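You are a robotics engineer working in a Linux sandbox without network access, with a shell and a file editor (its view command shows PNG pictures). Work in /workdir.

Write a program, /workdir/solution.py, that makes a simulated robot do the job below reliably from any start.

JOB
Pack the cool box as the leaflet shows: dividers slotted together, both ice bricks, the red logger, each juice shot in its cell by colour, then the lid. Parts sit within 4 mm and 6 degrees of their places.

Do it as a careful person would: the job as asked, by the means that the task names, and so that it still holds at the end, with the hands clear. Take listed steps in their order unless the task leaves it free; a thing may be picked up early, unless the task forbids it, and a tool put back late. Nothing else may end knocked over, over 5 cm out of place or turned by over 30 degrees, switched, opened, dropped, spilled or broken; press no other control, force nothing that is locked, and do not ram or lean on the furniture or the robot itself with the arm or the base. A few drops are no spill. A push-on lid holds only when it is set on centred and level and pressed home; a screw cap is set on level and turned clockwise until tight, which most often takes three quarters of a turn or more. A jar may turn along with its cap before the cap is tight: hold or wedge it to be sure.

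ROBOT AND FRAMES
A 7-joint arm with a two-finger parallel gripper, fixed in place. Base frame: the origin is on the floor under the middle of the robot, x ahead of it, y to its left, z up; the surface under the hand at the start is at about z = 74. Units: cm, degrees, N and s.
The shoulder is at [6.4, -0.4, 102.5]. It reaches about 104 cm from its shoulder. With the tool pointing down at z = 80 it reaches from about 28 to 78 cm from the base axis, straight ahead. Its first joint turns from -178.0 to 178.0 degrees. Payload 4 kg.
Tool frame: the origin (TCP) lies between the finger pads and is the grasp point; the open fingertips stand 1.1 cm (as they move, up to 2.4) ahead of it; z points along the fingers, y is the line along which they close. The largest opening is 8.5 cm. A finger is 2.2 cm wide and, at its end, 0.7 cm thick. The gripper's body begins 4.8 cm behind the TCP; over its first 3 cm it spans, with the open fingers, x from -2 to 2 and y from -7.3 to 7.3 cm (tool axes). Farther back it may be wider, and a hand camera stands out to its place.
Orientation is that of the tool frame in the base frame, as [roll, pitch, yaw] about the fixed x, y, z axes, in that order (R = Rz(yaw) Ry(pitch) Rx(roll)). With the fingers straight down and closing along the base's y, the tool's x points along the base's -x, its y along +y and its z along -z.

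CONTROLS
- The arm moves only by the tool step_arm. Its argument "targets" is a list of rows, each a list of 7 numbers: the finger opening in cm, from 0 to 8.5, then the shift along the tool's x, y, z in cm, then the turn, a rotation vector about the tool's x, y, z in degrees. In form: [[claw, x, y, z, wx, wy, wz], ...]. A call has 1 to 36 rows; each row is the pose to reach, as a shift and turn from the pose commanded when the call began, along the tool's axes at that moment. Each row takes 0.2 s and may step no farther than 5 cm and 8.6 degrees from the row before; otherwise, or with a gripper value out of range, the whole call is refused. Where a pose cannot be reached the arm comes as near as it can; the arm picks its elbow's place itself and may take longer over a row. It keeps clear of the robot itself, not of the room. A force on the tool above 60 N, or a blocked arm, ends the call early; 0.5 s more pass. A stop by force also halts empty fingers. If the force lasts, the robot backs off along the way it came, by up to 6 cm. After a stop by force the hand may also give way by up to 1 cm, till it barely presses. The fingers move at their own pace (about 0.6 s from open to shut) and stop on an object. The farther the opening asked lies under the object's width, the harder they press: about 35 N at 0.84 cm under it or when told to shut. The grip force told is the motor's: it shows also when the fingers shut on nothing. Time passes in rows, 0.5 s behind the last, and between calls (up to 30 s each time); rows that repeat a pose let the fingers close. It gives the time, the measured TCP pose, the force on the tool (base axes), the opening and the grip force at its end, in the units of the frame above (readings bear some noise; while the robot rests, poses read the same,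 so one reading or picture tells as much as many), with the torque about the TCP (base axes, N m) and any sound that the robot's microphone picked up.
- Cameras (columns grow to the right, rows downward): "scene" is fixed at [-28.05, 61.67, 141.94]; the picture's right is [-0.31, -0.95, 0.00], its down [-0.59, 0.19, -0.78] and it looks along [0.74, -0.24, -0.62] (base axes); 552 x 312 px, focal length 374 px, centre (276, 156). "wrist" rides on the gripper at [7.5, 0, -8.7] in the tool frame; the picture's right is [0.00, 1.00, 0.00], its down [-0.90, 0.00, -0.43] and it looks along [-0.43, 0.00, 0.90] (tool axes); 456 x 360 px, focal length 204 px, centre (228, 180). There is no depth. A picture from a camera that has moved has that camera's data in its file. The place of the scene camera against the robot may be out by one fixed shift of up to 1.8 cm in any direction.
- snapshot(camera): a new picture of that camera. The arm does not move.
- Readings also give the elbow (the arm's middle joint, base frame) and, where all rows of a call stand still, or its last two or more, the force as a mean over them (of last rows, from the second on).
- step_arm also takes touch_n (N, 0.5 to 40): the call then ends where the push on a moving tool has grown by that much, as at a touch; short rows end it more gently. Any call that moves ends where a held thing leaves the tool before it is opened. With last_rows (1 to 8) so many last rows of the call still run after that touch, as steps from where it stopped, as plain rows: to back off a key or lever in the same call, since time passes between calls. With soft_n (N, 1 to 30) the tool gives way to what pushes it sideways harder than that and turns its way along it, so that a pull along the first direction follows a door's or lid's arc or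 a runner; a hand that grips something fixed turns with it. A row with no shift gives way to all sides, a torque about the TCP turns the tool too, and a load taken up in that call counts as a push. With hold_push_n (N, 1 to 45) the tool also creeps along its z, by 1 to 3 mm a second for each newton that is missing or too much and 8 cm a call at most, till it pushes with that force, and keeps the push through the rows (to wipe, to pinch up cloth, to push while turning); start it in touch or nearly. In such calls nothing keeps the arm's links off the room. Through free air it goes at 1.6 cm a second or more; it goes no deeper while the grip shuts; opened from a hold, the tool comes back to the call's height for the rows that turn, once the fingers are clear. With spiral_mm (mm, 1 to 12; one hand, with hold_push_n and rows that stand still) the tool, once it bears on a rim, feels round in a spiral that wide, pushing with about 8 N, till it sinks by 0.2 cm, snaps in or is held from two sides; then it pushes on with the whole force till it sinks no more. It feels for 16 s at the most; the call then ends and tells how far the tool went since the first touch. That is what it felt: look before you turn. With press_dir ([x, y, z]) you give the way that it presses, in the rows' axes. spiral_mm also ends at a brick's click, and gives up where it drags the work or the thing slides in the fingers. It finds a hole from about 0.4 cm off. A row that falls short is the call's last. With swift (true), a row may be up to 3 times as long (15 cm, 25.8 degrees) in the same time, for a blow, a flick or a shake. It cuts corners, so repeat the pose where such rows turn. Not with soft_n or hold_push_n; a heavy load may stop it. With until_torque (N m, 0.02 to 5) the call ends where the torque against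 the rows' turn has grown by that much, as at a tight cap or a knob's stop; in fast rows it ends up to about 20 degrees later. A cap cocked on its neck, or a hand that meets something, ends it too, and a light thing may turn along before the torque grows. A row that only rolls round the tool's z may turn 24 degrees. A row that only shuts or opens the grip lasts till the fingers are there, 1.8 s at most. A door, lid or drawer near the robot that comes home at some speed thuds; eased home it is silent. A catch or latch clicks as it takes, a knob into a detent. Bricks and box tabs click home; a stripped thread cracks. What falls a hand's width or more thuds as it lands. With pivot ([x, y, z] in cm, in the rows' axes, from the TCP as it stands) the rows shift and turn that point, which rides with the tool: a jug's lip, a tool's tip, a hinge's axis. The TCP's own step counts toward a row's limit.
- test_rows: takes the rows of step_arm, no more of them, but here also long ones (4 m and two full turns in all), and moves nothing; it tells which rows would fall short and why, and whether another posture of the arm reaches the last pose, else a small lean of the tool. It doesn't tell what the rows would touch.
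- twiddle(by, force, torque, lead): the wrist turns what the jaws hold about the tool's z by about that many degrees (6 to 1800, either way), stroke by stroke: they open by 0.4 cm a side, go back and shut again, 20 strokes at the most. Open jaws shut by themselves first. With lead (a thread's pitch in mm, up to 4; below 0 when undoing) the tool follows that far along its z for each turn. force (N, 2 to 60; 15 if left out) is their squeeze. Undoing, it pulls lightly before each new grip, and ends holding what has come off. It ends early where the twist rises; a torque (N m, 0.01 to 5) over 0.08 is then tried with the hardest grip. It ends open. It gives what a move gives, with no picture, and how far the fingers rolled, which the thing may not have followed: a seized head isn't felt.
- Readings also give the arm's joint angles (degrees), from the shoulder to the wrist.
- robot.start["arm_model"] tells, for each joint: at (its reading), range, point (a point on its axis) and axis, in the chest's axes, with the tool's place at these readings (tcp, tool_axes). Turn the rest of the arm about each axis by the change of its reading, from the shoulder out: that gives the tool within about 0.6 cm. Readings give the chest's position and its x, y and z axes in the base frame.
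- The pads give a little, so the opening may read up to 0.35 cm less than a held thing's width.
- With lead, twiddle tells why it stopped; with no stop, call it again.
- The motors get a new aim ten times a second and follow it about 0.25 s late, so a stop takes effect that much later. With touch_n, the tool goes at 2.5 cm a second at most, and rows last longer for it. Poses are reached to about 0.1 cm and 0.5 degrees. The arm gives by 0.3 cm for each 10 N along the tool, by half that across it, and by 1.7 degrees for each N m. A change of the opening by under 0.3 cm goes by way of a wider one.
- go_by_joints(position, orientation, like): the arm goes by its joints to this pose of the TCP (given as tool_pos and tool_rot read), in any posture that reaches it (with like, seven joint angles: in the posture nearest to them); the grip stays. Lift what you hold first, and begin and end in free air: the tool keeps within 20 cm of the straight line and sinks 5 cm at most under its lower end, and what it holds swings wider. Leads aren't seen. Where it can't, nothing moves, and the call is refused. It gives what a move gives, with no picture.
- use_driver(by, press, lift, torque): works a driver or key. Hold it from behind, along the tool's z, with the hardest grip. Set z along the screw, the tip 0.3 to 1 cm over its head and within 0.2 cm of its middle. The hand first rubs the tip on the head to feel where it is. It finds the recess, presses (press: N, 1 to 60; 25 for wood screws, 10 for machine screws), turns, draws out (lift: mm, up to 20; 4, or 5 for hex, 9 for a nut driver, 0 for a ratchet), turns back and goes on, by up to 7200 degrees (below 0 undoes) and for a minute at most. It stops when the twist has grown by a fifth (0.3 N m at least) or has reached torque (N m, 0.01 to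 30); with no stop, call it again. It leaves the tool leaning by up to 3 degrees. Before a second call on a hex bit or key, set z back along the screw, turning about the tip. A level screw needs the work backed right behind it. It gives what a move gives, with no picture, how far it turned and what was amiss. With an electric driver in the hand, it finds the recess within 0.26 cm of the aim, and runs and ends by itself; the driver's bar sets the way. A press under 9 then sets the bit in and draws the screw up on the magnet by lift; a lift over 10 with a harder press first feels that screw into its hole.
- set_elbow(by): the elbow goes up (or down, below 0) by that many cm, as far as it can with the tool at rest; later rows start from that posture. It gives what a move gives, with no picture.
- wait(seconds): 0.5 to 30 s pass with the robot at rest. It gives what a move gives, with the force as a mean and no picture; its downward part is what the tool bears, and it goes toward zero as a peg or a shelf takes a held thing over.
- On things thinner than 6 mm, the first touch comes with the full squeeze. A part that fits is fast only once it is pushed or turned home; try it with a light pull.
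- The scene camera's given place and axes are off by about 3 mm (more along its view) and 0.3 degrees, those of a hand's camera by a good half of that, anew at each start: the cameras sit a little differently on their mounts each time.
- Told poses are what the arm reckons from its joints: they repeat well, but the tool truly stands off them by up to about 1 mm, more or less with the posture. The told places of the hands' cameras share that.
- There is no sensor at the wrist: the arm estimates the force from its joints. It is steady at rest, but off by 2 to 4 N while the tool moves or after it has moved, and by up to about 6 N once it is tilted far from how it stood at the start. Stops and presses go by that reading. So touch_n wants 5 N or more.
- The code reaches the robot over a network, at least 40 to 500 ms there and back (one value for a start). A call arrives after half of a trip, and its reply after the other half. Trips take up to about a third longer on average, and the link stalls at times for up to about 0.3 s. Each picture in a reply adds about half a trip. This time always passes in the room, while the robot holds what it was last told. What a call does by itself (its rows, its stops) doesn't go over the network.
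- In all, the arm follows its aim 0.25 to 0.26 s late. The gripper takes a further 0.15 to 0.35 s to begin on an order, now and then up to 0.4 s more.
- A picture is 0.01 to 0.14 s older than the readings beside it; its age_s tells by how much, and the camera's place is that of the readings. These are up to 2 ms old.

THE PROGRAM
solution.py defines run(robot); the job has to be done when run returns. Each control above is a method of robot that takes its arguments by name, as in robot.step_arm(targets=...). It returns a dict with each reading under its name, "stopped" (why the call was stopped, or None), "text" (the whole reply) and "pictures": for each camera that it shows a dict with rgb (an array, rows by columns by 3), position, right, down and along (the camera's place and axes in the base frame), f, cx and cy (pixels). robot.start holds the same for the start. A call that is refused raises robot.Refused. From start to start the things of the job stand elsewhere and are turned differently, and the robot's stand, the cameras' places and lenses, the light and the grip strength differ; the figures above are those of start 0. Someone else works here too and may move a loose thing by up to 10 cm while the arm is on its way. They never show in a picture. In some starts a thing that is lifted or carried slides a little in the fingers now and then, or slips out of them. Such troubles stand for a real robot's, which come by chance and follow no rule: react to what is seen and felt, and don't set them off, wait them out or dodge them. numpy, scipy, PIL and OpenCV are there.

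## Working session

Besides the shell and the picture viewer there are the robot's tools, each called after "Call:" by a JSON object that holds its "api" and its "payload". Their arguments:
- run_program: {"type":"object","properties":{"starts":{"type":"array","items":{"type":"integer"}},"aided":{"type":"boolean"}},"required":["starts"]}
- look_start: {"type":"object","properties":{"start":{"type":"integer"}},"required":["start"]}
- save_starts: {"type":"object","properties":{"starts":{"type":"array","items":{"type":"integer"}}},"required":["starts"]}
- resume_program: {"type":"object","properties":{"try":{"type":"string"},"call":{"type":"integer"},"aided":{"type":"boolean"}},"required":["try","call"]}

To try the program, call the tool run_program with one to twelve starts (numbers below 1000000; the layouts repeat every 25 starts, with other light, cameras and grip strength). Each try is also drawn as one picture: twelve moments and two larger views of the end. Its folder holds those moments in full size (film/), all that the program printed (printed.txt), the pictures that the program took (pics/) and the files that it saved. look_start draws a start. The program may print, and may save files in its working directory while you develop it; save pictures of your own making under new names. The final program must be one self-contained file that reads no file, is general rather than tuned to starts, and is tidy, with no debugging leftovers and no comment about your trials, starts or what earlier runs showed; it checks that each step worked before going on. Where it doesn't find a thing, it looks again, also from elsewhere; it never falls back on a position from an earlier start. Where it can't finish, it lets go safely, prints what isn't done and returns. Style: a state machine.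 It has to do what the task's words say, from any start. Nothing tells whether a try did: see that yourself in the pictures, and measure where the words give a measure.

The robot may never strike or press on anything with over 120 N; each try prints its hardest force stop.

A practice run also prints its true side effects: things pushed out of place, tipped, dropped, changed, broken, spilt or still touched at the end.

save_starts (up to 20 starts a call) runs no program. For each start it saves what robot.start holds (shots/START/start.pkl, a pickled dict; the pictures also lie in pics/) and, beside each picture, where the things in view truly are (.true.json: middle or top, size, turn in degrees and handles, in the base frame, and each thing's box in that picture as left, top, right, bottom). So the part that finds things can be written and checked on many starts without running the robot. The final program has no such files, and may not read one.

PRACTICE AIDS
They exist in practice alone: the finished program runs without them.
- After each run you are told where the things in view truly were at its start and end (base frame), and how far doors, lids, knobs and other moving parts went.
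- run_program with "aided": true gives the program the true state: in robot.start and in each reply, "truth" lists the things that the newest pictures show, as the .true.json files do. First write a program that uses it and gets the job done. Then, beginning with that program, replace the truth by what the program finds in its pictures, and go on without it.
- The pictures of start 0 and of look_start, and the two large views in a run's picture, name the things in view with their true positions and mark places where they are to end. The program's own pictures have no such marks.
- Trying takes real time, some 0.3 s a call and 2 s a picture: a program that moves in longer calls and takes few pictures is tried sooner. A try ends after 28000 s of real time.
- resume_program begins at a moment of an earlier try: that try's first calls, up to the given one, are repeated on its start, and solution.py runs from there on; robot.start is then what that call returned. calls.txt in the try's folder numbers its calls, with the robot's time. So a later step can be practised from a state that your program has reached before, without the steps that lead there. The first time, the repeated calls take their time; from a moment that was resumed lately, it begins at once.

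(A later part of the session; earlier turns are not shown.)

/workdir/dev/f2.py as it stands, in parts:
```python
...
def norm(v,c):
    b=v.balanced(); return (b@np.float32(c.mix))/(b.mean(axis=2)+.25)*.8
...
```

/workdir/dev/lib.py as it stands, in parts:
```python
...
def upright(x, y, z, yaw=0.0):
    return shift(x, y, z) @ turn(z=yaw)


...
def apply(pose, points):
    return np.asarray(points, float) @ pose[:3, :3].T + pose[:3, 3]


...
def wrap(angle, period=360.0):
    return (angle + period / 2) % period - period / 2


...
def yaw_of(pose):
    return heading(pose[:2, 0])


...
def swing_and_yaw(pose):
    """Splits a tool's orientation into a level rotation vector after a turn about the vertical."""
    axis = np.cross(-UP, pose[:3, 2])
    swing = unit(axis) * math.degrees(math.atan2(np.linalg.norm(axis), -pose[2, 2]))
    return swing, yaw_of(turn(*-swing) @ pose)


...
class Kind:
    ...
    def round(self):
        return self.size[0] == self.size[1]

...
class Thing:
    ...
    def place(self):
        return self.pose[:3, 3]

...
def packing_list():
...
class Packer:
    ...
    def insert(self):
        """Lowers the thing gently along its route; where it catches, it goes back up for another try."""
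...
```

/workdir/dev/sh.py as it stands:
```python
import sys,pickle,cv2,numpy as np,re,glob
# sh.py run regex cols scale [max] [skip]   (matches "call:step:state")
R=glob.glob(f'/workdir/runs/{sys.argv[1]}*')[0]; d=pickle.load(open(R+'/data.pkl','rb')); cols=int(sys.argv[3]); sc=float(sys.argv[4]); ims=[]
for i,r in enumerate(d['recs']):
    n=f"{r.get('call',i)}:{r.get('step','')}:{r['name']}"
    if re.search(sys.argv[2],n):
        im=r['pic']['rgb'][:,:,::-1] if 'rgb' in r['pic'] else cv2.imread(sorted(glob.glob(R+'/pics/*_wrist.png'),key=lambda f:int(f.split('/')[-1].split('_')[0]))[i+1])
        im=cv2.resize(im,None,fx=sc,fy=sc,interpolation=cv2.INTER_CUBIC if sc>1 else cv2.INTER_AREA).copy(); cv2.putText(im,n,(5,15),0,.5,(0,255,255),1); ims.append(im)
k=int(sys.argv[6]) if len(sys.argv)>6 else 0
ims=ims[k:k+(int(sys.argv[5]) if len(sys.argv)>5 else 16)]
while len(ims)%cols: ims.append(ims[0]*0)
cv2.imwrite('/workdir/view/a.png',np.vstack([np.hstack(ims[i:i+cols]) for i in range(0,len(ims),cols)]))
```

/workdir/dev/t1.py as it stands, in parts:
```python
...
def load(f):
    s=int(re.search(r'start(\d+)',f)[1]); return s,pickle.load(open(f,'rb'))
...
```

Call:
{"api": "run_program", "payload": {"starts": [400,401,402,403,404,405,406,407,408,409,410,411], "aided": true}}

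```text
start 400: the program ran to its end; ended at 917 s after 448 calls; force stops 0; side effects: none; picture: runs/041_start400/film.png
truly, at the start (base frame, cm): white cool box middle [47.2, 42.0, 79.7], turned -114.0 degrees; white foam lid middle [40.3, 75.5, 76.1], turned -53.0 degrees; long card divider middle [24.7, 59.9, 77.9], turned -38.0 degrees; short card divider middle [18.0, 60.7, 77.9], turned -38.0 degrees; short card divider middle [27.0, 53.6, 77.9], turned -38.0 degrees; short card divider middle [15.8, 57.8, 77.9], turned -38.0 degrees; red temperature logger middle [27.8, 47.4, 78.9], turned 32.0 degrees; blue ice brick middle [70.7, 28.0, 78.8], turned -45.0 degrees; blue ice brick middle [75.0, 32.2, 78.8], turned -45.0 degrees; orange juice shot middle [63.5, 24.7, 78.6], turned -45.0 degrees; green juice shot middle [54.4, 23.6, 78.6], turned -8.0 degrees; green juice shot middle [67.5, 20.8, 78.6], turned 29.0 degrees; orange juice shot middle [66.3, 11.7, 78.6], turned 66.0 degrees; purple juice shot middle [58.4, 19.7, 78.6], turned 103.0 degrees; orange juice shot middle [62.4, 15.7, 78.6], turned 140.0 degrees; orange juice shot middle [59.5, 28.7, 78.6], turned 177.0 degrees
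truly, at the end (base frame, cm): white cool box middle [46.4, 41.5, 79.7], turned -114.0 degrees; white foam lid middle [46.3, 41.5, 86.8], turned -114.0 degrees; black divider rack middle [22.5, 57.1, 75.1], turned -38.0 degrees
The cool box is packed and shut.
notes 1:catch3.1 1:catch3.0 1:catch6.2 2:CHECK>RESEAT@122 3:CHECK>RESEAT@160 final n14 pos(0.28, 0, 13) ang(0.03, 2, 1) | t 916.7 calls 448 fmax 22

start 401: the program ran to its end; ended at 791 s after 398 calls; force stops 0; side effects: none; picture: runs/041_start401/film.png
truly, at the start (base frame, cm): white cool box middle [38.8, 47.9, 79.7], turned -128.0 degrees; white foam lid middle [31.3, 80.3, 76.1], turned 36.0 degrees; long card divider middle [17.8, 67.1, 77.9], turned -39.0 degrees; short card divider middle [11.2, 68.0, 77.9], turned -39.0 degrees; short card divider middle [20.0, 60.7, 77.9], turned -39.0 degrees; short card divider middle [8.9, 65.2, 77.9], turned -39.0 degrees; red temperature logger middle [16.4, 58.6, 78.9], turned 75.0 degrees; blue ice brick middle [63.6, 35.1, 78.8], turned -45.0 degrees; blue ice brick middle [67.9, 39.3, 78.8], turned -45.0 degrees; orange juice shot middle [56.4, 31.8, 78.6], turned -45.0 degrees; green juice shot middle [45.8, 30.4, 78.6], turned 32.0 degrees; green juice shot middle [60.4, 27.9, 78.6], turned 29.0 degrees; orange juice shot middle [59.3, 18.8, 78.6], turned 66.0 degrees; purple juice shot middle [46.8, 20.8, 78.2], turned 83.0 degrees; orange juice shot middle [55.3, 22.8, 78.6], turned 140.0 degrees; orange juice shot middle [52.5, 35.8, 78.6], turned 177.0 degrees
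truly, at the end (base frame, cm): white cool box middle [38.7, 47.8, 79.7], turned -128.0 degrees; white foam lid middle [38.7, 47.7, 86.8], turned 52.0 degrees; black divider rack middle [15.6, 64.4, 75.1], turned -39.0 degrees; grey cold tray middle [60.2, 31.7, 74.8], turned -45.0 degrees
The cool box is packed and shut.
notes 14:CARRY>LOCATE@335 (now 0.1 off, tilt 0) final n14 pos(0.33, 0, 5) ang(0.13, 1, 1) 15:catch0.3 15:catch0.3 | t 790.8 calls 398 fmax 20

start 402: the program ran to its end; ended at 798 s after 397 calls; force stops 0; side effects: none; picture: runs/041_start402/film.png
truly, at the start (base frame, cm): white cool box middle [51.4, 51.3, 79.7], turned 48.0 degrees; white foam lid middle [39.2, 77.0, 76.1], turned 85.0 degrees; long card divider middle [24.8, 65.8, 77.9], turned -45.0 degrees; short card divider middle [18.2, 67.3, 77.9], turned -45.0 degrees; short card divider middle [26.3, 59.3, 77.9], turned -45.0 degrees; short card divider middle [15.7, 64.8, 77.9], turned -45.0 degrees; red temperature logger middle [29.1, 51.6, 78.1], turned -136.0 degrees; blue ice brick middle [70.7, 35.1, 78.8], turned -45.0 degrees; blue ice brick middle [75.0, 39.3, 78.8], turned -45.0 degrees; orange juice shot middle [63.5, 31.8, 78.6], turned -45.0 degrees; green juice shot middle [44.0, 32.4, 78.2], turned -84.0 degrees; green juice shot middle [67.5, 27.9, 78.6], turned 29.0 degrees; orange juice shot middle [56.3, 18.5, 78.2], turned 72.0 degrees; purple juice shot middle [58.4, 26.7, 78.6], turned 103.0 degrees; orange juice shot middle [62.4, 22.8, 78.6], turned 140.0 degrees; orange juice shot middle [59.5, 35.8, 78.6], turned 177.0 degrees
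truly, at the end (base frame, cm): white cool box middle [51.7, 51.5, 79.7], turned 49.0 degrees; white foam lid middle [51.7, 51.4, 86.8], turned 49.0 degrees; grey cold tray middle [67.3, 31.7, 74.8], turned -45.0 degrees
The cool box is packed and shut.
notes 6:CARRY>LOCATE@160 (now 0.1 off, tilt 0) 8:CARRY>LOCATE@214 (now 0.2 off, tilt 0) 10:moved2 final n14 pos(0.25, 0, 12) ang(0.05, 1, 1) | t 798.1 calls 397 fmax 25

start 403: the program ran to its end; ended at 730 s after 394 calls; force stops 0; side effects: none; picture: runs/041_start403/film.png
truly, at the start (base frame, cm): white cool box middle [51.0, 49.6, 79.7], turned 40.0 degrees; white foam lid middle [38.4, 77.7, 76.1], turned -169.0 degrees; long card divider middle [21.2, 63.9, 77.9], turned -45.0 degrees; short card divider middle [14.6, 65.3, 77.9], turned -45.0 degrees; short card divider middle [22.7, 57.3, 77.9], turned -45.0 degrees; short card divider middle [12.1, 62.7, 77.9], turned -45.0 degrees; red temperature logger middle [29.8, 47.5, 78.1], turned 147.0 degrees; blue ice brick middle [67.2, 31.5, 78.8], turned -45.0 degrees; blue ice brick middle [71.4, 35.8, 78.8], turned -45.0 degrees; orange juice shot middle [60.0, 28.3, 78.6], turned -45.0 degrees; green juice shot middle [47.9, 19.7, 78.2], turned -70.0 degrees; green juice shot middle [63.9, 24.3, 78.6], turned 29.0 degrees; orange juice shot middle [65.2, 9.1, 78.2], turned -41.0 degrees; purple juice shot middle [54.9, 23.2, 78.6], turned 103.0 degrees; orange juice shot middle [58.8, 19.2, 78.6], turned 140.0 degrees; orange juice shot middle [56.0, 32.2, 78.6], turned 177.0 degrees
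truly, at the end (base frame, cm): white cool box middle [51.2, 49.6, 79.7], turned 40.0 degrees; white foam lid middle [51.2, 49.5, 86.8], turned -140.0 degrees; grey cold tray middle [63.8, 28.1, 74.8], turned -45.0 degrees
The cool box is packed and shut.
notes 0:CARRY>LOCATE@26 (now 0.3 off, tilt 6) 13:CARRY>LOCATE@322 (now 0.3 off, tilt 0) final n14 pos(0.21, 0, 12) ang(0.04, 0, 0) | t 730.3 calls 394 fmax 24

start 404: the program ran to its end; ended at 882 s after 440 calls; force stops 0; side effects: none; picture: runs/041_start404/film.png
truly, at the start (base frame, cm): white cool box middle [47.5, 49.1, 79.7], turned 144.0 degrees; white foam lid middle [29.9, 70.3, 76.1], turned -51.0 degrees; long card divider middle [17.7, 58.8, 77.9], turned -45.0 degrees; short card divider middle [11.2, 60.2, 77.9], turned -45.0 degrees; short card divider middle [19.2, 52.2, 77.9], turned -45.0 degrees; short card divider middle [8.6, 57.7, 77.9], turned -45.0 degrees; red temperature logger middle [27.6, 44.3, 78.1], turned -58.0 degrees; blue ice brick middle [63.6, 28.0, 78.8], turned -45.0 degrees; blue ice brick middle [67.9, 32.2, 78.8], turned -45.0 degrees; orange juice shot middle [56.4, 24.7, 78.6], turned -45.0 degrees; green juice shot middle [47.4, 23.6, 78.6], turned -8.0 degrees; green juice shot middle [59.5, 19.8, 78.6], turned -122.0 degrees; orange juice shot middle [54.4, 6.5, 78.2], turned -69.0 degrees; purple juice shot middle [39.6, 26.7, 78.2], turned -100.0 degrees; orange juice shot middle [55.3, 15.7, 78.6], turned 140.0 degrees; orange juice shot middle [52.5, 28.7, 78.6], turned 177.0 degrees
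truly, at the end (base frame, cm): white cool box middle [46.6, 48.7, 79.7], turned 146.0 degrees; white foam lid middle [46.5, 48.7, 86.8], turned 146.0 degrees; cool box leaflet middle [71.7, 71.2, 87.3], turned -37.0 degrees; grey cold tray middle [60.2, 24.6, 74.8], turned -45.0 degrees
The cool box is packed and shut.
notes 2:CHECK>RESEAT@83 2:CHECK>RESEAT@99 11:CARRY>LOCATE@302 (now 0.5 off, tilt 0) 13:moved2 final n14 pos(0.29, 0, 14) ang(0.15, 1, 0) 15:catch0.7 15:catch0.3 15:catch0.7 | t 881.8 calls 440 fmax 24

start 405: the program ran to its end; ended at 829 s after 393 calls; force stops 0; side effects: none; picture: runs/041_start405/film.png
truly, at the start (base frame, cm): white cool box middle [48.8, 43.1, 79.7], turned -129.0 degrees; white foam lid middle [39.5, 69.7, 76.1], turned 50.0 degrees; long card divider middle [24.8, 58.8, 77.9], turned -45.0 degrees; short card divider middle [18.2, 60.2, 77.9], turned -45.0 degrees; short card divider middle [26.3, 52.2, 77.9], turned -45.0 degrees; short card divider middle [15.7, 57.7, 77.9], turned -45.0 degrees; red temperature logger middle [34.1, 46.7, 78.1], turned -102.0 degrees; blue ice brick middle [70.7, 28.0, 78.8], turned -45.0 degrees; blue ice brick middle [75.0, 32.2, 78.8], turned -45.0 degrees; orange juice shot middle [63.5, 24.7, 78.6], turned -45.0 degrees; green juice shot middle [54.4, 23.6, 78.6], turned -8.0 degrees; green juice shot middle [67.5, 20.8, 78.6], turned 29.0 degrees; orange juice shot middle [75.3, 6.2, 78.2], turned -61.0 degrees; purple juice shot middle [58.4, 19.7, 78.6], turned 103.0 degrees; orange juice shot middle [54.9, 12.7, 78.2], turned 98.0 degrees; orange juice shot middle [59.5, 28.7, 78.6], turned 177.0 degrees
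truly, at the end (base frame, cm): white cool box middle [48.6, 43.2, 79.7], turned -129.0 degrees; white foam lid middle [48.5, 43.1, 86.8], turned 51.0 degrees; black divider rack middle [22.3, 56.2, 75.1], turned -45.0 degrees; grey cold tray middle [67.3, 24.6, 74.8], turned -45.0 degrees
The cool box is packed and shut.
notes final n14 pos(0.2, 0, 12) ang(0.11, 0, 0) 15:catch0.3 15:catch0.3 | t 828.5 calls 393 fmax 25

start 406: the program ran to its end; ended at 895 s after 402 calls; force stops 0; side effects: none; picture: runs/041_start406/film.png
truly, at the start (base frame, cm): white cool box middle [50.4, 42.2, 79.7], turned 42.0 degrees; white foam lid middle [37.2, 69.9, 76.1], turned 79.0 degrees; long card divider middle [20.7, 54.3, 77.9], turned -52.0 degrees; short card divider middle [14.4, 56.6, 77.9], turned -52.0 degrees; short card divider middle [21.4, 47.6, 77.9], turned -52.0 degrees; short card divider middle [11.5, 54.4, 77.9], turned -52.0 degrees; red temperature logger middle [28.0, 34.3, 78.1], turned -15.0 degrees; blue ice brick middle [67.2, 24.5, 78.8], turned -45.0 degrees; blue ice brick middle [71.4, 28.7, 78.8], turned -45.0 degrees; orange juice shot middle [60.0, 21.2, 78.6], turned -45.0 degrees; green juice shot middle [52.0, 20.2, 78.6], turned -120.0 degrees; green juice shot middle [63.9, 17.3, 78.6], turned 29.0 degrees; orange juice shot middle [75.0, 1.7, 78.2], turned -147.0 degrees; purple juice shot middle [48.2, 12.7, 78.2], turned -163.0 degrees; orange juice shot middle [55.3, 5.2, 78.2], turned 87.0 degrees; orange juice shot middle [56.0, 25.2, 78.6], turned 177.0 degrees
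truly, at the end (base frame, cm): white cool box middle [51.1, 42.4, 79.7], turned 42.0 degrees; white foam lid middle [51.1, 42.3, 86.8], turned 42.0 degrees; grey cold tray middle [63.8, 21.1, 74.8], turned -45.0 degrees
The cool box is packed and shut.
notes 0:CARRY>LOCATE@27 (now 0.2 off, tilt 0) 13:CHECK>RESEAT@335 final n14 pos(0.33, 0, 9) ang(0.2, 2, 2) | t 894.4 calls 402 fmax 21

start 407: the program ran to its end; ended at 885 s after 402 calls; force stops 0; side effects: none; picture: runs/041_start407/film.png
truly, at the start (base frame, cm): white cool box middle [50.4, 42.0, 79.7], turned 51.0 degrees; white foam lid middle [34.1, 65.0, 76.1], turned 147.0 degrees; long card divider middle [21.1, 56.3, 77.9], turned -40.0 degrees; short card divider middle [14.4, 57.2, 77.9], turned -40.0 degrees; short card divider middle [23.2, 49.9, 77.9], turned -40.0 degrees; short card divider middle [12.1, 54.5, 77.9], turned -40.0 degrees; red temperature logger middle [34.4, 34.4, 78.1], turned -174.0 degrees; blue ice brick middle [66.1, 24.2, 78.8], turned -46.0 degrees; blue ice brick middle [70.4, 28.3, 78.8], turned -46.0 degrees; orange juice shot middle [58.9, 21.0, 78.6], turned -46.0 degrees; green juice shot middle [49.8, 20.0, 78.6], turned -9.0 degrees; green juice shot middle [64.4, 14.0, 78.6], turned -52.0 degrees; orange juice shot middle [77.8, 3.3, 78.2], turned -37.0 degrees; purple juice shot middle [53.7, 16.0, 78.6], turned 102.0 degrees; orange juice shot middle [57.6, 12.0, 78.6], turned 139.0 degrees; orange juice shot middle [55.0, 25.0, 78.6], turned 176.0 degrees
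truly, at the end (base frame, cm): white cool box middle [50.1, 42.8, 79.7], turned 53.0 degrees; white foam lid middle [50.1, 42.8, 86.8], turned 53.0 degrees; grey cold tray middle [62.7, 20.8, 74.8], turned -46.0 degrees
The cool box is packed and shut.
notes 2:catch3.2 4:CARRY>LOCATE@130 (now 0.1 off, tilt 0) 13:moved2 final n14 pos(0.24, 0, 12) ang(0.09, 1, 2) | t 884.6 calls 402 fmax 23

start 408: the program ran to its end; ended at 735 s after 397 calls; force stops 0; side effects: none; picture: runs/041_start408/film.png
truly, at the start (base frame, cm): white cool box middle [57.3, 42.9, 79.7], turned 28.0 degrees; white foam lid middle [40.4, 61.6, 76.1], turned 54.0 degrees; long card divider middle [22.9, 51.0, 77.9], turned -48.0 degrees; short card divider middle [16.4, 52.9, 77.9], turned -48.0 degrees; short card divider middle [24.0, 44.4, 77.9], turned -48.0 degrees; short card divider middle [13.7, 50.5, 77.9], turned -48.0 degrees; red temperature logger middle [32.9, 35.2, 78.1], turned 93.0 degrees; blue ice brick middle [70.7, 20.9, 78.8], turned -45.0 degrees; blue ice brick middle [75.0, 25.2, 78.8], turned -45.0 degrees; orange juice shot middle [63.5, 17.7, 78.6], turned -45.0 degrees; green juice shot middle [54.4, 16.5, 78.6], turned -8.0 degrees; green juice shot middle [66.6, 8.9, 78.6], turned 2.0 degrees; orange juice shot middle [77.9, -5.1, 78.2], turned -6.0 degrees; purple juice shot middle [58.4, 12.6, 78.6], turned 103.0 degrees; orange juice shot middle [57.7, 2.8, 78.2], turned -52.0 degrees; orange juice shot middle [60.2, 23.1, 78.6], turned -108.0 degrees
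truly, at the end (base frame, cm): white cool box middle [57.6, 42.7, 79.7], turned 28.0 degrees; white foam lid middle [57.6, 42.6, 86.8], turned 28.0 degrees; grey cold tray middle [67.3, 17.5, 74.8], turned -45.0 degrees
The cool box is packed and shut.
notes X70:heard'] 2:CARRY>LOCATE@70 (now 0.0 off, tilt 1) 3:CHOOSE>SURVEY@91 6:slid1.2/1 final n14 pos(0.24, 0, 8) ang(0.12, 1, 2) | t 735.0 calls 397 fmax 24

start 409: the program ran to its end; ended at 731 s after 379 calls; force stops 0; side effects: none; picture: runs/041_start409/film.png
truly, at the start (base frame, cm): white cool box middle [54.9, 46.6, 79.7], turned 49.0 degrees; white foam lid middle [39.4, 69.1, 76.1], turned -51.0 degrees; long card divider middle [23.3, 58.0, 77.9], turned -44.0 degrees; short card divider middle [16.7, 59.3, 77.9], turned -44.0 degrees; short card divider middle [24.9, 51.4, 77.9], turned -44.0 degrees; short card divider middle [14.2, 56.7, 77.9], turned -44.0 degrees; red temperature logger middle [34.2, 41.8, 78.1], turned 95.0 degrees; blue ice brick middle [70.7, 28.0, 78.8], turned -45.0 degrees; blue ice brick middle [75.0, 32.2, 78.8], turned -45.0 degrees; orange juice shot middle [66.1, 25.7, 78.6], turned 63.0 degrees; green juice shot middle [50.8, 17.5, 78.2], turned 8.0 degrees; green juice shot middle [68.2, 18.2, 78.6], turned -37.0 degrees; orange juice shot middle [65.3, 10.4, 78.6], turned 114.0 degrees; purple juice shot middle [58.4, 19.7, 78.6], turned 103.0 degrees; orange juice shot middle [60.0, 6.5, 78.2], turned 16.0 degrees; orange juice shot middle [59.5, 28.7, 78.6], turned 177.0 degrees
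truly, at the end (base frame, cm): white cool box middle [55.0, 46.9, 79.7], turned 49.0 degrees; white foam lid middle [54.9, 46.9, 86.8], turned -131.0 degrees; grey cold tray middle [67.3, 24.6, 74.8], turned -45.0 degrees; cool box leaflet middle [74.2, 69.2, 87.3], turned -53.0 degrees
The cool box is packed and shut.
notes final n14 pos(0.25, 0, 4) ang(0.06, 1, 1) | t 730.9 calls 379 fmax 25

start 410: the program ran to its end; ended at 681 s after 375 calls; force stops 0; side effects: none; picture: runs/041_start410/film.png
truly, at the start (base frame, cm): white cool box middle [57.7, 50.0, 79.7], turned 35.0 degrees; white foam lid middle [45.7, 75.1, 76.1], turned 117.0 degrees; long card divider middle [28.3, 60.1, 77.9], turned -48.0 degrees; short card divider middle [21.8, 62.0, 77.9], turned -48.0 degrees; short card divider middle [29.4, 53.5, 77.9], turned -48.0 degrees; short card divider middle [19.1, 59.6, 77.9], turned -48.0 degrees; red temperature logger middle [40.5, 39.2, 78.1], turned -55.0 degrees; blue ice brick middle [74.2, 31.5, 78.8], turned -45.0 degrees; blue ice brick middle [78.5, 35.8, 78.8], turned -45.0 degrees; orange juice shot middle [67.0, 28.3, 78.6], turned -45.0 degrees; green juice shot middle [48.1, 34.5, 78.2], turned -59.0 degrees; green juice shot middle [71.0, 24.3, 78.6], turned 29.0 degrees; orange juice shot middle [71.2, 14.9, 78.6], turned -160.0 degrees; purple juice shot middle [54.6, 19.8, 78.2], turned -121.0 degrees; orange juice shot middle [61.2, 13.5, 78.2], turned -164.0 degrees; orange juice shot middle [63.1, 32.2, 78.6], turned 177.0 degrees
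truly, at the end (base frame, cm): white cool box middle [58.0, 50.2, 79.7], turned 35.0 degrees; white foam lid middle [57.9, 50.3, 86.8], turned 35.0 degrees; grey cold tray middle [70.9, 28.1, 74.8], turned -45.0 degrees
The cool box is packed and shut.
notes final n14 pos(0.43, 0, 5) ang(0.08, 1, 0) | t 681.2 calls 375 fmax 22

start 411: the program ran to its end; ended at 692 s after 378 calls; force stops 0; side effects: none; picture: runs/041_start411/film.png
truly, at the start (base frame, cm): white cool box middle [55.5, 39.3, 79.7], turned 45.0 degrees; white foam lid middle [38.2, 65.9, 76.1], turned 58.0 degrees; long card divider middle [28.0, 50.4, 77.9], turned -39.0 degrees; short card divider middle [21.3, 51.2, 77.9], turned -39.0 degrees; short card divider middle [30.2, 44.0, 77.9], turned -39.0 degrees; short card divider middle [19.1, 48.4, 77.9], turned -39.0 degrees; red temperature logger middle [32.1, 29.6, 78.1], turned 116.0 degrees; blue ice brick middle [70.7, 20.9, 78.8], turned -45.0 degrees; blue ice brick middle [75.0, 25.2, 78.8], turned -45.0 degrees; orange juice shot middle [63.5, 17.7, 78.6], turned -45.0 degrees; green juice shot middle [40.3, 23.3, 78.2], turned -61.0 degrees; green juice shot middle [67.5, 13.7, 78.6], turned 29.0 degrees; orange juice shot middle [60.4, -0.1, 78.2], turned 6.0 degrees; purple juice shot middle [58.4, 12.6, 78.6], turned 103.0 degrees; orange juice shot middle [63.4, 7.0, 78.6], turned -156.0 degrees; orange juice shot middle [59.4, 22.5, 78.6], turned 17.0 degrees
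truly, at the end (base frame, cm): white cool box middle [55.5, 39.7, 79.7], turned 46.0 degrees; white foam lid middle [55.5, 39.6, 86.8], turned 46.0 degrees; grey cold tray middle [67.3, 17.5, 74.8], turned -45.0 degrees; black divider rack middle [25.7, 47.6, 75.1], turned -39.0 degrees
The cool box is packed and shut.
notes final n14 pos(0.19, 0, 11) ang(0.06, 0, 0) | t 692.2 calls 378 fmax 25
```

```bash
cd /workdir && for r in 410 401; do echo == $r; sed -n '/^AIM 5/,/^CHOOSE 6/p' runs/041_start$r/log.txt | grep -v "search" | cut -c1-150; grep "final [45] " runs/041_start$r/log.txt; done; echo; for r in runs/041*; do echo $r $(grep "final [45] " $r/log.txt | cut -c10-) '|' $(grep -A1 "seen [45] " $r/log.txt | grep placed | sed 's/placed err//; s/yaw.*//'); done
```

```text
== 410
AIM 5 ice brick call 128 t 242.5
      fit ice brick 0.97 d[-0.04 -0.04  0.02][-0.    0.    0.04] err[-0.03 -0.1   0.02] yaw-0.0 tilt0.0/0
      fit ice brick 0.94 d[ 0. -0.  0.][-0.    0.   -0.02] err[-0.03 -0.11  0.02] yaw-0.1 tilt0.0/0
PICK 5 ice brick call 132 t 247.9
    width 1.67 tilt 10 roll 22 lean 0.3
CARRY 5 ice brick call 135 t 252.8
ALIGN 5 ice brick call 136 t 258.4
      fit ice brick 0.91 d[ 0.02  0.01 -0.14][-0.64  0.45  0.28] err[ 0.01 -0.03 -0.09] yaw-0.4 tilt7.4/8
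      fit ice brick 0.91 d[ 0.06  0.01 -0.14][-0.63  0.75  0.38] err[ 0.03 -0.03 -0.09] yaw-0.3 tilt7.1/8
      fit cool box 0.90 d[ 0.06 -0.03 -0.  ][-0.    0.   -0.02] err[ 0.11 -0.11 -0.  ] yaw0.5 tilt0.0/0
    slide [ 0.1   0.   -0.04] 0.4
    held err[ 0.02 -0.03 -0.08] yaw-0.4 tilt7.4/8 w 1.67
INSERT 5 ice brick call 137 t 258.4
    left 0.13 [ 0.3 -0.7  2.2] lean 3.1
RELEASE 5 ice brick call 142 t 269.4
CHECK 5 ice brick call 144 t 272.1
      fit cool box 0.85 d[-0.04  0.06 -0.  ][-0.   -0.   -0.09] err[ 0.07 -0.05 -0.  ] yaw0.4 tilt0.0/0
      fit ice brick 0.59 d[ 0.05 -0.08 -0.14][0.   0.   0.43] err[ 0.04  0.1  -0.14] yaw0.3 tilt0.0/0
    seen 5 [-0.31  0.03 -0.14] -0.0
    placed err[0.24 0.11 0.  ] yaw0.0 tilt0.0/0
CHOOSE 6 logger call 149 t 279.3
    final 4 [-0.15 -0.04  0.  ] 0 0
    final 5 [-0.43 -0.07  0.  ] 0 0
== 401
AIM 5 ice brick call 128 t 263.0
      fit ice brick 0.96 d[-0.03  0.03  0.02][0.   0.   0.07] err[-0.02 -0.01  0.02] yaw-0.0 tilt0.0/0
      fit ice brick 0.97 d[ 0.    0.01 -0.  ][ 0.    0.   -0.03] err[-0.02  0.    0.02] yaw-0.0 tilt0.0/0
PICK 5 ice brick call 132 t 269.1
    width 1.68 tilt 0 roll 14 lean 0.2
CARRY 5 ice brick call 135 t 274.2
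ALIGN 5 ice brick call 136 t 279.8
      fit ice brick 0.90 d[ 0.01  0.01 -0.11][-0.59 -0.38  0.1 ] err[ 0.01 -0.05 -0.08] yaw0.5 tilt0.7/0
      fit ice brick 0.90 d[-0.01  0.02 -0.11][-0.64 -0.51  0.03] err[-0.   -0.05 -0.08] yaw0.4 tilt0.8/0
      fit cool box 0.94 d[ 0.13 -0.07 -0.  ][-0.    0.   -0.02] err[ 0.12 -0.05 -0.  ] yaw-0.4 tilt0.0/0
    slide [-0.01 -0.01 -0.01] -0.2
    held err[ 0.01 -0.05 -0.08] yaw0.5 tilt0.7/0 w 1.68
INSERT 5 ice brick call 137 t 279.8
    left 0.01 [ 1.6 -1.1 -1.1] lean 0.1
RELEASE 5 ice brick call 142 t 291.5
CHECK 5 ice brick call 144 t 294.2
      fit cool box 0.73 d[-0.13  0.04 -0.  ][-0.    0.    0.11] err[-0.01 -0.01 -0.  ] yaw-0.3 tilt0.0/0
      fit cool box 0.73 d[-0.13  0.04 -0.  ][-0.    0.   -0.66] err[-0.01 -0.01 -0.  ] yaw-0.3 tilt0.0/0
      fit ice brick 0.59 d[ 0.01 -0.14 -0.21][ 0.   -0.    0.19] err[ 0.01  0.02 -0.21] yaw0.5 tilt0.0/0
    seen 5 [ 0.2   0.   -0.21] -0.3
    placed err[-0.15  0.04  0.  ] yaw1.0 tilt0.0/0
CHOOSE 6 logger call 149 t 301.5
    final 4 [0.   0.09 0.  ] 1 0
    final 5 [ 0.32 -0.09  0.  ] 0 0

runs/041_start400 4 [0.13 0.01 0. ] 0 0 5 [ 0.23 -0.01 0. ] 0 0 | [-0.09 -0.1 0. ] [-0.23 0.01 0. ]
runs/041_start401 4 [0. 0.09 0. ] 1 0 5 [ 0.32 -0.09 0. ] 0 0 | [-0.11 -0.06 0. ] [-0.15 0.04 0. ]
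runs/041_start402 4 [ 0.1 -0.02 0. ] 0 0 5 [ 0.2 -0.11 0. ] 0 0 | [-0.03 0.09 0. ] [-0.05 0.1 0. ]
runs/041_start403 4 [0.03 0.06 0. ] 0 0 5 [ 0.14 -0.03 0. ] 0 0 | [-0.04 0.08 0. ] [-0.14 0.03 0. ]
runs/041_start404 4 [0.14 0.04 0. ] 0 0 5 [ 0.15 -0.02 0. ] -1 0 | [-0.14 -0.04 0. ] [-0.31 0.08 0. ]
runs/041_start405 4 [-0.05 -0.11 0. ] 0 0 5 [0.08 0.05 0. ] 0 0 | [-0.02 0.05 0. ] [-0.08 -0.05 0. ]
runs/041_start406 4 [ 0.31 -0.06 0. ] 0 0 5 [ 0.21 -0.06 0. ] 0 0 | [-0.24 0.13 0. ] [-0.07 0.07 0. ]
runs/041_start407 4 [-0.08 0.03 0. ] 1 0 5 [0.12 0.01 0. ] 0 0 | [-0.06 -0.01 0. ] [-0.18 0.07 0. ]
runs/041_start408 4 [ 0.1 -0.05 0. ] 0 0 5 [ 0.07 -0.06 0. ] 0 0 | [-0.1 0.05 0. ] [-0.16 0.11 0. ]
runs/041_start409 4 [ 0.24 -0.03 0. ] 0 0 5 [ 0.13 -0.03 0. ] 0 0 | [-0.24 0.03 0. ] [-0.13 0.03 0. ]
runs/041_start410 4 [-0.15 -0.04 0. ] 0 0 5 [-0.43 -0.07 0. ] 0 0 | [0.17 0.08 0. ] [0.24 0.11 0. ]
runs/041_start411 4 [ 0. -0.03 0. ] 0 0 5 [ 0.08 -0.01 0. ] 0 0 | [-0.11 0.08 0. ] [-0.11 0.06 0. ]
```

```bash
cd /workdir && cat > dev/st1.py <<'EOF'
import sys,glob,pickle,re,numpy as np
sys.path.insert(0,'/workdir/dev')
from lib import *
np.set_printoptions(precision=2,suppress=True,linewidth=200)
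steps=packing_list()
rows=[]
for R in sorted(sum([glob.glob(f'/workdir/runs/{a}*') for a in sys.argv[2:]],[])):
    d=pickle.load(open(R+'/data.pkl','rb')); cps=d['cps']; recs=d['recs']
    for i,c in enumerate(cps[:-1]):
        if c['state']!='CHECK' or str(c['step']) not in sys.argv[1].split(','): continue
        k=c['step']; st=steps[k]; nxt=cps[i+1]
        r=[r for r in recs if c['call']<r['call']<=nxt['call']][-1]
        B=[u for u in r['truth'] if 'cool box' in u['name'] and 'leaf' not in u['name']]
        if not B: continue
        est=nxt['box'][1]; T=upright(*B[0]['centre'][:2],85.4,yaw_of(est)+wrap(B[0]['yaw']-yaw_of(est),180))
        Q=T@st.place; cc=apply(Q,[0,0,-st.kind.height/2]); U=[u for u in r['truth'] if np.linalg.norm(u['centre']-cc)<1.5 and st.kind.name.split()[0] in u['name']]
        if not U: continue
        true=T[:3,:3].T@(U[0]['centre']-cc)
        seen=est[:3,:3].T@(nxt['thing'][1][:3,3]-(est@st.place)[:3,3])
        al=[j for j in range(i) if cps[j]['state']=='ALIGN'][-1]
        b0,b1=cps[al]['box'][1],cps[al+1]['box'][1]
        e=lambda b:T[:3,:3].T@((b@st.place)[:3,3]-Q[:3,3])
        g=cps[al+1]['rest'][1]; tool=b1@st.place@g
        rows.append((k,*true[:2],*seen[:2],*e(b0)[:2],*e(b1)[:2],*e(est)[:2]))
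        if len(sys.argv[1])<4: print(R[-8:],k,'true',true[:2],'seen',seen[:2],'box before',e(b0)[:2],'align',e(b1)[:2],'check',e(est)[:2],'cam',round(wrap(swing_and_yaw(tool)[1]-yaw_of(T))),'yaw',round(yaw_of(T)))
rows=np.array(rows)
for k in sorted(set(rows[:,0])):
    a=rows[rows[:,0]==k]; f=lambda v:f'{v.mean(0)}±{v.std(0)}'
    print(int(k),len(a),'true',f(a[:,1:3]),'seen-true',f(a[:,3:5]-a[:,1:3]),'before',f(a[:,5:7]),'align',f(a[:,7:9]))
EOF
python3 dev/st1.py 4,5 041; python3 dev/st1.py 0,1,2,3,4,5,6,7,8,9,10,11,12,13,14 041 023 024
```

```text
start400 4 true [0.09 0.1 ] seen [ 0.03 -0.03] box before [-0.03  0.1 ] align [0.27 0.12] check [0.27 0.12] cam 90 yaw -114
start400 5 true [ 0.23 -0.01] seen [0.03 0.13] box before [0.29 0.12] align [ 0.39 -0.07] check [ 0.39 -0.07] cam -90 yaw -114
start401 4 true [0.11 0.06] seen [0.1  0.04] box before [ 0.09 -0.  ] align [0.12 0.04] check [0.03 0.01] cam 89 yaw -127
start401 5 true [ 0.15 -0.04] seen [0.2 0. ] box before [-0.04  0.01] align [ 0.08 -0.06] check [-0.04 -0.02] cam -90 yaw -127
start402 4 true [ 0.03 -0.09] seen [ 0.06 -0.06] box before [ 0.04 -0.03] align [-0.03  0.05] check [-0.13  0.07] cam 90 yaw 49
start402 5 true [ 0.05 -0.1 ] seen [0.02 0.13] box before [-0.19  0.07] align [-0.03 -0.08] check [-0.03 -0.08] cam -90 yaw 49
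start403 4 true [ 0.04 -0.08] seen [-0.02 -0.08] box before [-0.01 -0.08] align [ 0.   -0.04] check [-0.   -0.06] cam 90 yaw 40
start403 5 true [ 0.14 -0.03] seen [0.02 0.03] box before [ 0.03 -0.06] align [ 0.06 -0.1 ] check [ 0.02 -0.09] cam 90 yaw 40
start404 4 true [0.14 0.04] seen [0.13 0.05] box before [-0.07 -0.13] align [0.21 0.08] check [-0.02 -0.01] cam -90 yaw 146
start404 5 true [ 0.31 -0.08] seen [0.08 0.06] box before [0.02 0.02] align [ 0.2  -0.02] check [ 0.2  -0.02] cam -89 yaw 145
start405 4 true [ 0.02 -0.05] seen [ 0.04 -0.08] box before [-0.03  0.03] align [0.05 0.04] check [0.01 0.04] cam 90 yaw -129
start405 5 true [0.08 0.05] seen [0.09 0.08] box before [0.07 0.04] align [0.07 0.  ] check [0.03 0.05] cam -90 yaw -129
start406 4 true [ 0.24 -0.13] seen [ 0.29 -0.14] box before [-0.19  0.1 ] align [0.16 0.07] check [-0.09 -0.  ] cam 90 yaw 42
start406 5 true [ 0.07 -0.07] seen [0.05 0.11] box before [-0.14 -0.  ] align [ 0.05 -0.16] check [ 0.05 -0.16] cam -91 yaw 42
start407 4 true [0.06 0.01] seen [-0.03 -0.03] box before [-0.05 -0.08] align [0.   0.05] check [-0.  0.] cam 91 yaw 52
start407 5 true [ 0.18 -0.07] seen [0.07 0.02] box before [0.02 0.  ] align [ 0.08 -0.14] check [-0.03 -0.05] cam -90 yaw 52
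start408 4 true [ 0.1  -0.05] seen [ 0.03 -0.06] box before [ 0.09 -0.04] align [ 0.07 -0.04] check [ 0.06 -0.05] cam 90 yaw 28
start408 5 true [ 0.16 -0.11] seen [ 0.05 -0.01] box before [ 0.08 -0.05] align [ 0.07 -0.1 ] check [ 0.08 -0.07] cam 90 yaw 28
start409 4 true [ 0.24 -0.03] seen [ 0.15 -0.07] box before [ 0.12 -0.08] align [ 0.11 -0.05] check [ 0.04 -0.06] cam 90 yaw 49
start409 5 true [ 0.13 -0.03] seen [ 0.02 -0.01] box before [ 0.01 -0.06] align [ 0.07 -0.18] check [ 0.1  -0.06] cam -90 yaw 49
start410 4 true [-0.17 -0.08] seen [-0.1  -0.04] box before [ 0.03 -0.1 ] align [ 0.08 -0.09] check [ 0.   -0.07] cam 90 yaw 35
start410 5 true [-0.24 -0.11] seen [-0.31  0.03] box before [ 0.1  -0.07] align [ 0.16 -0.1 ] check [ 0.11 -0.04] cam -90 yaw 35
start411 4 true [ 0.11 -0.08] seen [-0.01 -0.08] box before [0.04 0.01] align [-0.05 -0.04] check [0.01 0.02] cam 90 yaw 45
start411 5 true [ 0.11 -0.06] seen [-0.01  0.01] box before [0.06 0.02] align [ 0.09 -0.02] check [ 0.06 -0.01] cam -90 yaw 45
4 12 true [ 0.08 -0.03]±[0.1  0.07] seen-true [-0.03 -0.01]±[0.06 0.04] before [ 0.   -0.02]±[0.08 0.07] align [0.08 0.02]±[0.09 0.06]
5 12 true [ 0.11 -0.05]±[0.13 0.04] seen-true [-0.09  0.1 ]±[0.08 0.06] before [0.03 0.  ]±[0.12 0.06] align [ 0.11 -0.08]±[0.1  0.06]
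0 36 true [-0.01  0.01]±[0.06 0.05] seen-true [ 0.   -0.02]±[0.07 0.05] before [-0.1   0.01]±[0.08 0.06] align [-0.08  0.01]±[0.06 0.06]
1 36 true [ 0.02 -0.  ]±[0.08 0.07] seen-true [0.02 0.  ]±[0.06 0.06] before [-0.01 -0.03]±[0.07 0.14] align [ 0.02 -0.04]±[0.07 0.16]
2 39 true [ 0.08 -0.02]±[0.08 0.06] seen-true [-0.02  0.04]±[0.08 0.12] before [-0.03 -0.06]±[0.09 0.21] align [ 0.04 -0.06]±[0.1  0.17]
3 36 true [-0.05  0.02]±[0.07 0.07] seen-true [ 0.01 -0.02]±[0.08 0.09] before [0.02 0.01]±[0.09 0.17] align [-0.06  0.01]±[0.08 0.18]
4 36 true [ 0.02 -0.01]±[0.13 0.07] seen-true [-0.02 -0.03]±[0.06 0.04] before [ 0.02 -0.03]±[0.08 0.06] align [0.06 0.02]±[0.08 0.06]
5 36 true [ 0.04 -0.03]±[0.15 0.05] seen-true [-0.04  0.06]±[0.07 0.06] before [0.02 0.  ]±[0.09 0.05] align [ 0.07 -0.05]±[0.09 0.06]
6 35 true [-0.    0.02]±[0.07 0.08] seen-true [-0.   -0.02]±[0.06 0.07] before [-0.   -0.02]±[0.09 0.06] align [0.04 0.01]±[0.09 0.07]
7 26 true [-0.01 -0.03]±[0.1  0.08] seen-true [0.01 0.01]±[0.05 0.06] before [ 0.04 -0.01]±[0.07 0.06] align [-0.02  0.03]±[0.07 0.06]
8 35 true [-0.03  0.1 ]±[0.08 0.1 ] seen-true [-0.01 -0.01]±[0.07 0.04] before [0.04 0.01]±[0.07 0.06] align [-0.01  0.01]±[0.08 0.04]
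9 35 true [0.   0.06]±[0.1  0.11] seen-true [-0.01 -0.03]±[0.07 0.05] before [ 0.02 -0.  ]±[0.08 0.04] align [0.05 0.01]±[0.09 0.05]
10 9 true [0.05 0.03]±[0.08 0.07] seen-true [ 0.02 -0.01]±[0.07 0.07] before [-0.02  0.01]±[0.07 0.08] align [-0.03  0.01]±[0.08 0.08]
11 35 true [-0.07 -0.04]±[0.12 0.07] seen-true [-0.01  0.04]±[0.06 0.05] before [0.01 0.  ]±[0.06 0.06] align [-0.01 -0.03]±[0.08 0.05]
12 35 true [-0.02 -0.02]±[0.08 0.15] seen-true [-0.01  0.02]±[0.09 0.04] before [ 0.05 -0.02]±[0.08 0.05] align [-0.01 -0.01]±[0.1  0.05]
13 36 true [ 0.03 -0.04]±[0.1  0.13] seen-true [-0.01  0.01]±[0.07 0.05] before [ 0.03 -0.01]±[0.1  0.05] align [ 0.05 -0.02]±[0.08 0.05]
14 35 true [-0.03 -0.05]±[0.1  0.09] seen-true [0.   0.02]±[0.06 0.07] before [0.02 0.01]±[0.08 0.07] align [ 0.02 -0.02]±[0.07 0.07]
```

```bash
cd /workdir && for r in runs/041*; do echo $r $(awk '/^[A-Z]/{s=substr($1,1,2)} /fit cool box/{printf "%s%s ", (s=="CH"?"c":s=="AL"?"a":"s"), substr($4,3,2)}' $r/log.txt | cut -c1-230); done; sed -n '/^CHECK 3/,/^CHOOSE 6/p' runs/041_start400/log.txt | grep "^[A-Z]\|cool box" | cut -c1-130 | tail -32; python3 dev/sh.py 041_start400 ':[45]:(align|check)' 3 1 6
```

```text
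runs/041_start400 s51 a65 a64 c44 c44 a70 a70 a70 a70 a69 a69 a70 a70 c43 c43 a70 a70 c44 c44 a71 a71 c45 c45 a74 a75 c45 c46 a75 c45 c45 a83 c30 c30 a84 c38 c40 a59 a59 c48 c48 a63 a63 c47 c47 a68 a67 c44 c45 a70 a70 c45 c45 a53 a60 c43 c43 a64 a6
runs/041_start401 s71 a90 c76 a73 a74 c79 a72 a72 c85 a80 c69 c69 a91 c75 c74 a94 c73 c73 a00 c78 a78 c76 a76 c73 c72 a85 c68 c68 a90 c63 c63 a75 c78 a83 c75 a80 c72 c72 a71 a70 c60 c60 a79 a81 a79
runs/041_start402 s56 a65 a65 c44 c44 a70 a70 c44 c44 a70 a70 c60 c60 a69 a69 c55 c56 a83 c58 c58 a87 c41 c41 a52 a58 c45 c45 a61 a44 c48 c48 a68 a68 c52 c54 a62 a62 c45 c46 a81 c47 c49 a62 a41 c52 c52 a68 a68 c56 c55 a64 a64 c60 c60 a83 c51 c51 a9
runs/041_start403 s73 a99 c97 a98 c86 a77 c93 a99 c96 a00 c90 a77 c71 c71 a00 c97 a00 c93 a00 c96 a00 c91 a94 c91 a93 c00 a99 c94 a00 c80 a00 c90 a82
runs/041_start404 s52 a67 a69 c50 c51 a46 a70 c49 c45 a70 a70 c51 c49 a70 a70 c53 c53 a71 a71 c41 c50 a71 a67 c50 c51 a74 a70 c60 c56 a93 c43 c45 a83 c50 c49 a64 a64 c49 c49 a50 a62 c52 c52 a63 a62 c47 c46 a67 a67 c52 c52 a65 a65 c54 c54 a68 a68 c5
runs/041_start405 s60 a95 c87 a77 c88 a83 c88 a79 c78 a00 c67 c67 a98 c84 a00 c80 a97 c86 a96 c85 a00 c84 a00 c77 a98 c81 a87 c78 a83 c77 a92 c66 c66 a78 a73 a74 a77
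runs/041_start406 s57 a61 a65 c46 c46 a45 a69 c48 c48 a68 a68 c63 c64 a69 a70 c52 c52 a82 c57 c56 a90 c41 c41 a47 a58 c56 c56 a63 a63 c47 c47 a69 a69 c44 c43 a70 a70 c37 c39 a68 a68 c63 c64 a61 a61 c53 c53 a68 a68 c45 c45 a70 a70 c59 c59 a71 a71 c4
runs/041_start407 s52 a89 c62 c62 a48 a69 c64 c64 a71 a71 a70 a70 c71 c71 a72 a72 c80 a94 c64 c64 a94 c59 c59 a57 a57 c63 c63 a85 c59 c59 a67 a67 c61 c61 a77 c61 c61 a78 c65 c65 a67 a57 c55 c55 a68 a68 c56 c56 a79 c49 c49 a73 a73 c59 c58 a90
runs/041_start408 s83 a98 c93 a75 a75 c79 a81 c70 c71 s85 a77 c89 a98 c81 a74 a74 c96 a99 c90 a99 c76 a99 c83 a92 c91 a98 c78 a93 c98 a97 c80 a00 c81 a94 c79 a82
runs/041_start409 s61 a70 a71 c55 c55 a62 a62 c56 c56 a71 a70 c73 c73 a69 a70 c64 c64 a93 c61 c61 a86 c63 c63 a62 a62 c59 c59 a74 a59 c59 c59 a57 a62 c59 c58 a64 a64 c65 c65 a91 c58 c58 a61 a62 c56 c57 a68 a68 c55 c54 a63 a63 c62 c62 a83 c53 c52 a9
runs/041_start410 s66 a99 c80 a71 a71 c81 a86 c95 a71 a73 c90 a91 c82 a90 c85 a98 c75 a95 c80 a71 a72 c88 a87 c80 a97 c68 c68 a96 c75 c75 a73 a73 c74 c74 a81 c87 a92 c81 a99
runs/041_start411 s73 a00 c00 a00 c00 a99 c96 a00 c00 a00 c00 a00 c00 a00 c00 a00 c00 a00 c00 a00 c00 a00 c00 a90 c00 a00 c00 a00 c00 a00 c99 a00
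RELEASE 3 short divider call 169 t 366.5
CHECK 3 short divider call 171 t 369.6
      fit cool box 0.45 d[ 0.18 -0.   -0.  ][ 0.    0.   -0.12] err[ 0.17  0.1  -0.  ] yaw0.0 tilt0.0/0
      search cool box 0.69[46.49 41.12]
      fit cool box 0.45 d[-0.05 -0.1  -0.  ][ 0.    0.   -0.67] err[ 0.17  0.1  -0.  ] yaw0.0 tilt0.0/0
CHOOSE 4 ice brick call 176 t 376.5
LOCATE 4 ice brick call 176 t 376.5
AIM 4 ice brick call 178 t 381.3
PICK 4 ice brick call 182 t 388.1
CARRY 4 ice brick call 185 t 393.4
ALIGN 4 ice brick call 186 t 398.3
      fit cool box 0.83 d[ 0.29  0.02 -0.  ][ 0.    0.   -0.07] err[ 0.28  0.12 -0.  ] yaw0.1 tilt0.0/0
INSERT 4 ice brick call 187 t 398.3
RELEASE 4 ice brick call 192 t 410.3
CHECK 4 ice brick call 194 t 413.4
      fit cool box 0.30 d[-0.03 -0.04 -0.  ][ 0.   -0.   -0.08] err[ 0.25  0.08 -0.  ] yaw-0.0 tilt0.0/0
      search cool box 0.72[46.39 41.1 ]
      fit cool box 0.30 d[-0.03 -0.04 -0.  ][ 0.   -0.    0.81] err[ 0.25  0.08 -0.  ] yaw-0.0 tilt0.0/0
CHOOSE 5 ice brick call 199 t 419.9
LOCATE 5 ice brick call 199 t 419.9
AIM 5 ice brick call 201 t 424.9
PICK 5 ice brick call 205 t 431.2
CARRY 5 ice brick call 208 t 436.7
ALIGN 5 ice brick call 209 t 442.6
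      fit cool box 0.84 d[ 0.07 -0.19 -0.  ][-0.   -0.    0.23] err[ 0.36 -0.08 -0.  ] yaw0.3 tilt0.0/0
INSERT 5 ice brick call 210 t 442.6
RELEASE 5 ice brick call 215 t 454.7
CHECK 5 ice brick call 217 t 458.0
      fit cool box 0.38 d[-0.12  0.11 -0.  ][-0.    0.   -0.51] err[ 0.24  0.04 -0.  ] yaw-0.2 tilt0.0/0
      search cool box 0.69[46.44 41.35]
      fit cool box 0.40 d[ 0.02 -0.01 -0.  ][-0.    0.   -0.82] err[ 0.04  0.04 -0.  ] yaw-0.4 tilt0.0/0
CHOOSE 6 logger call 222 t 465.9
```

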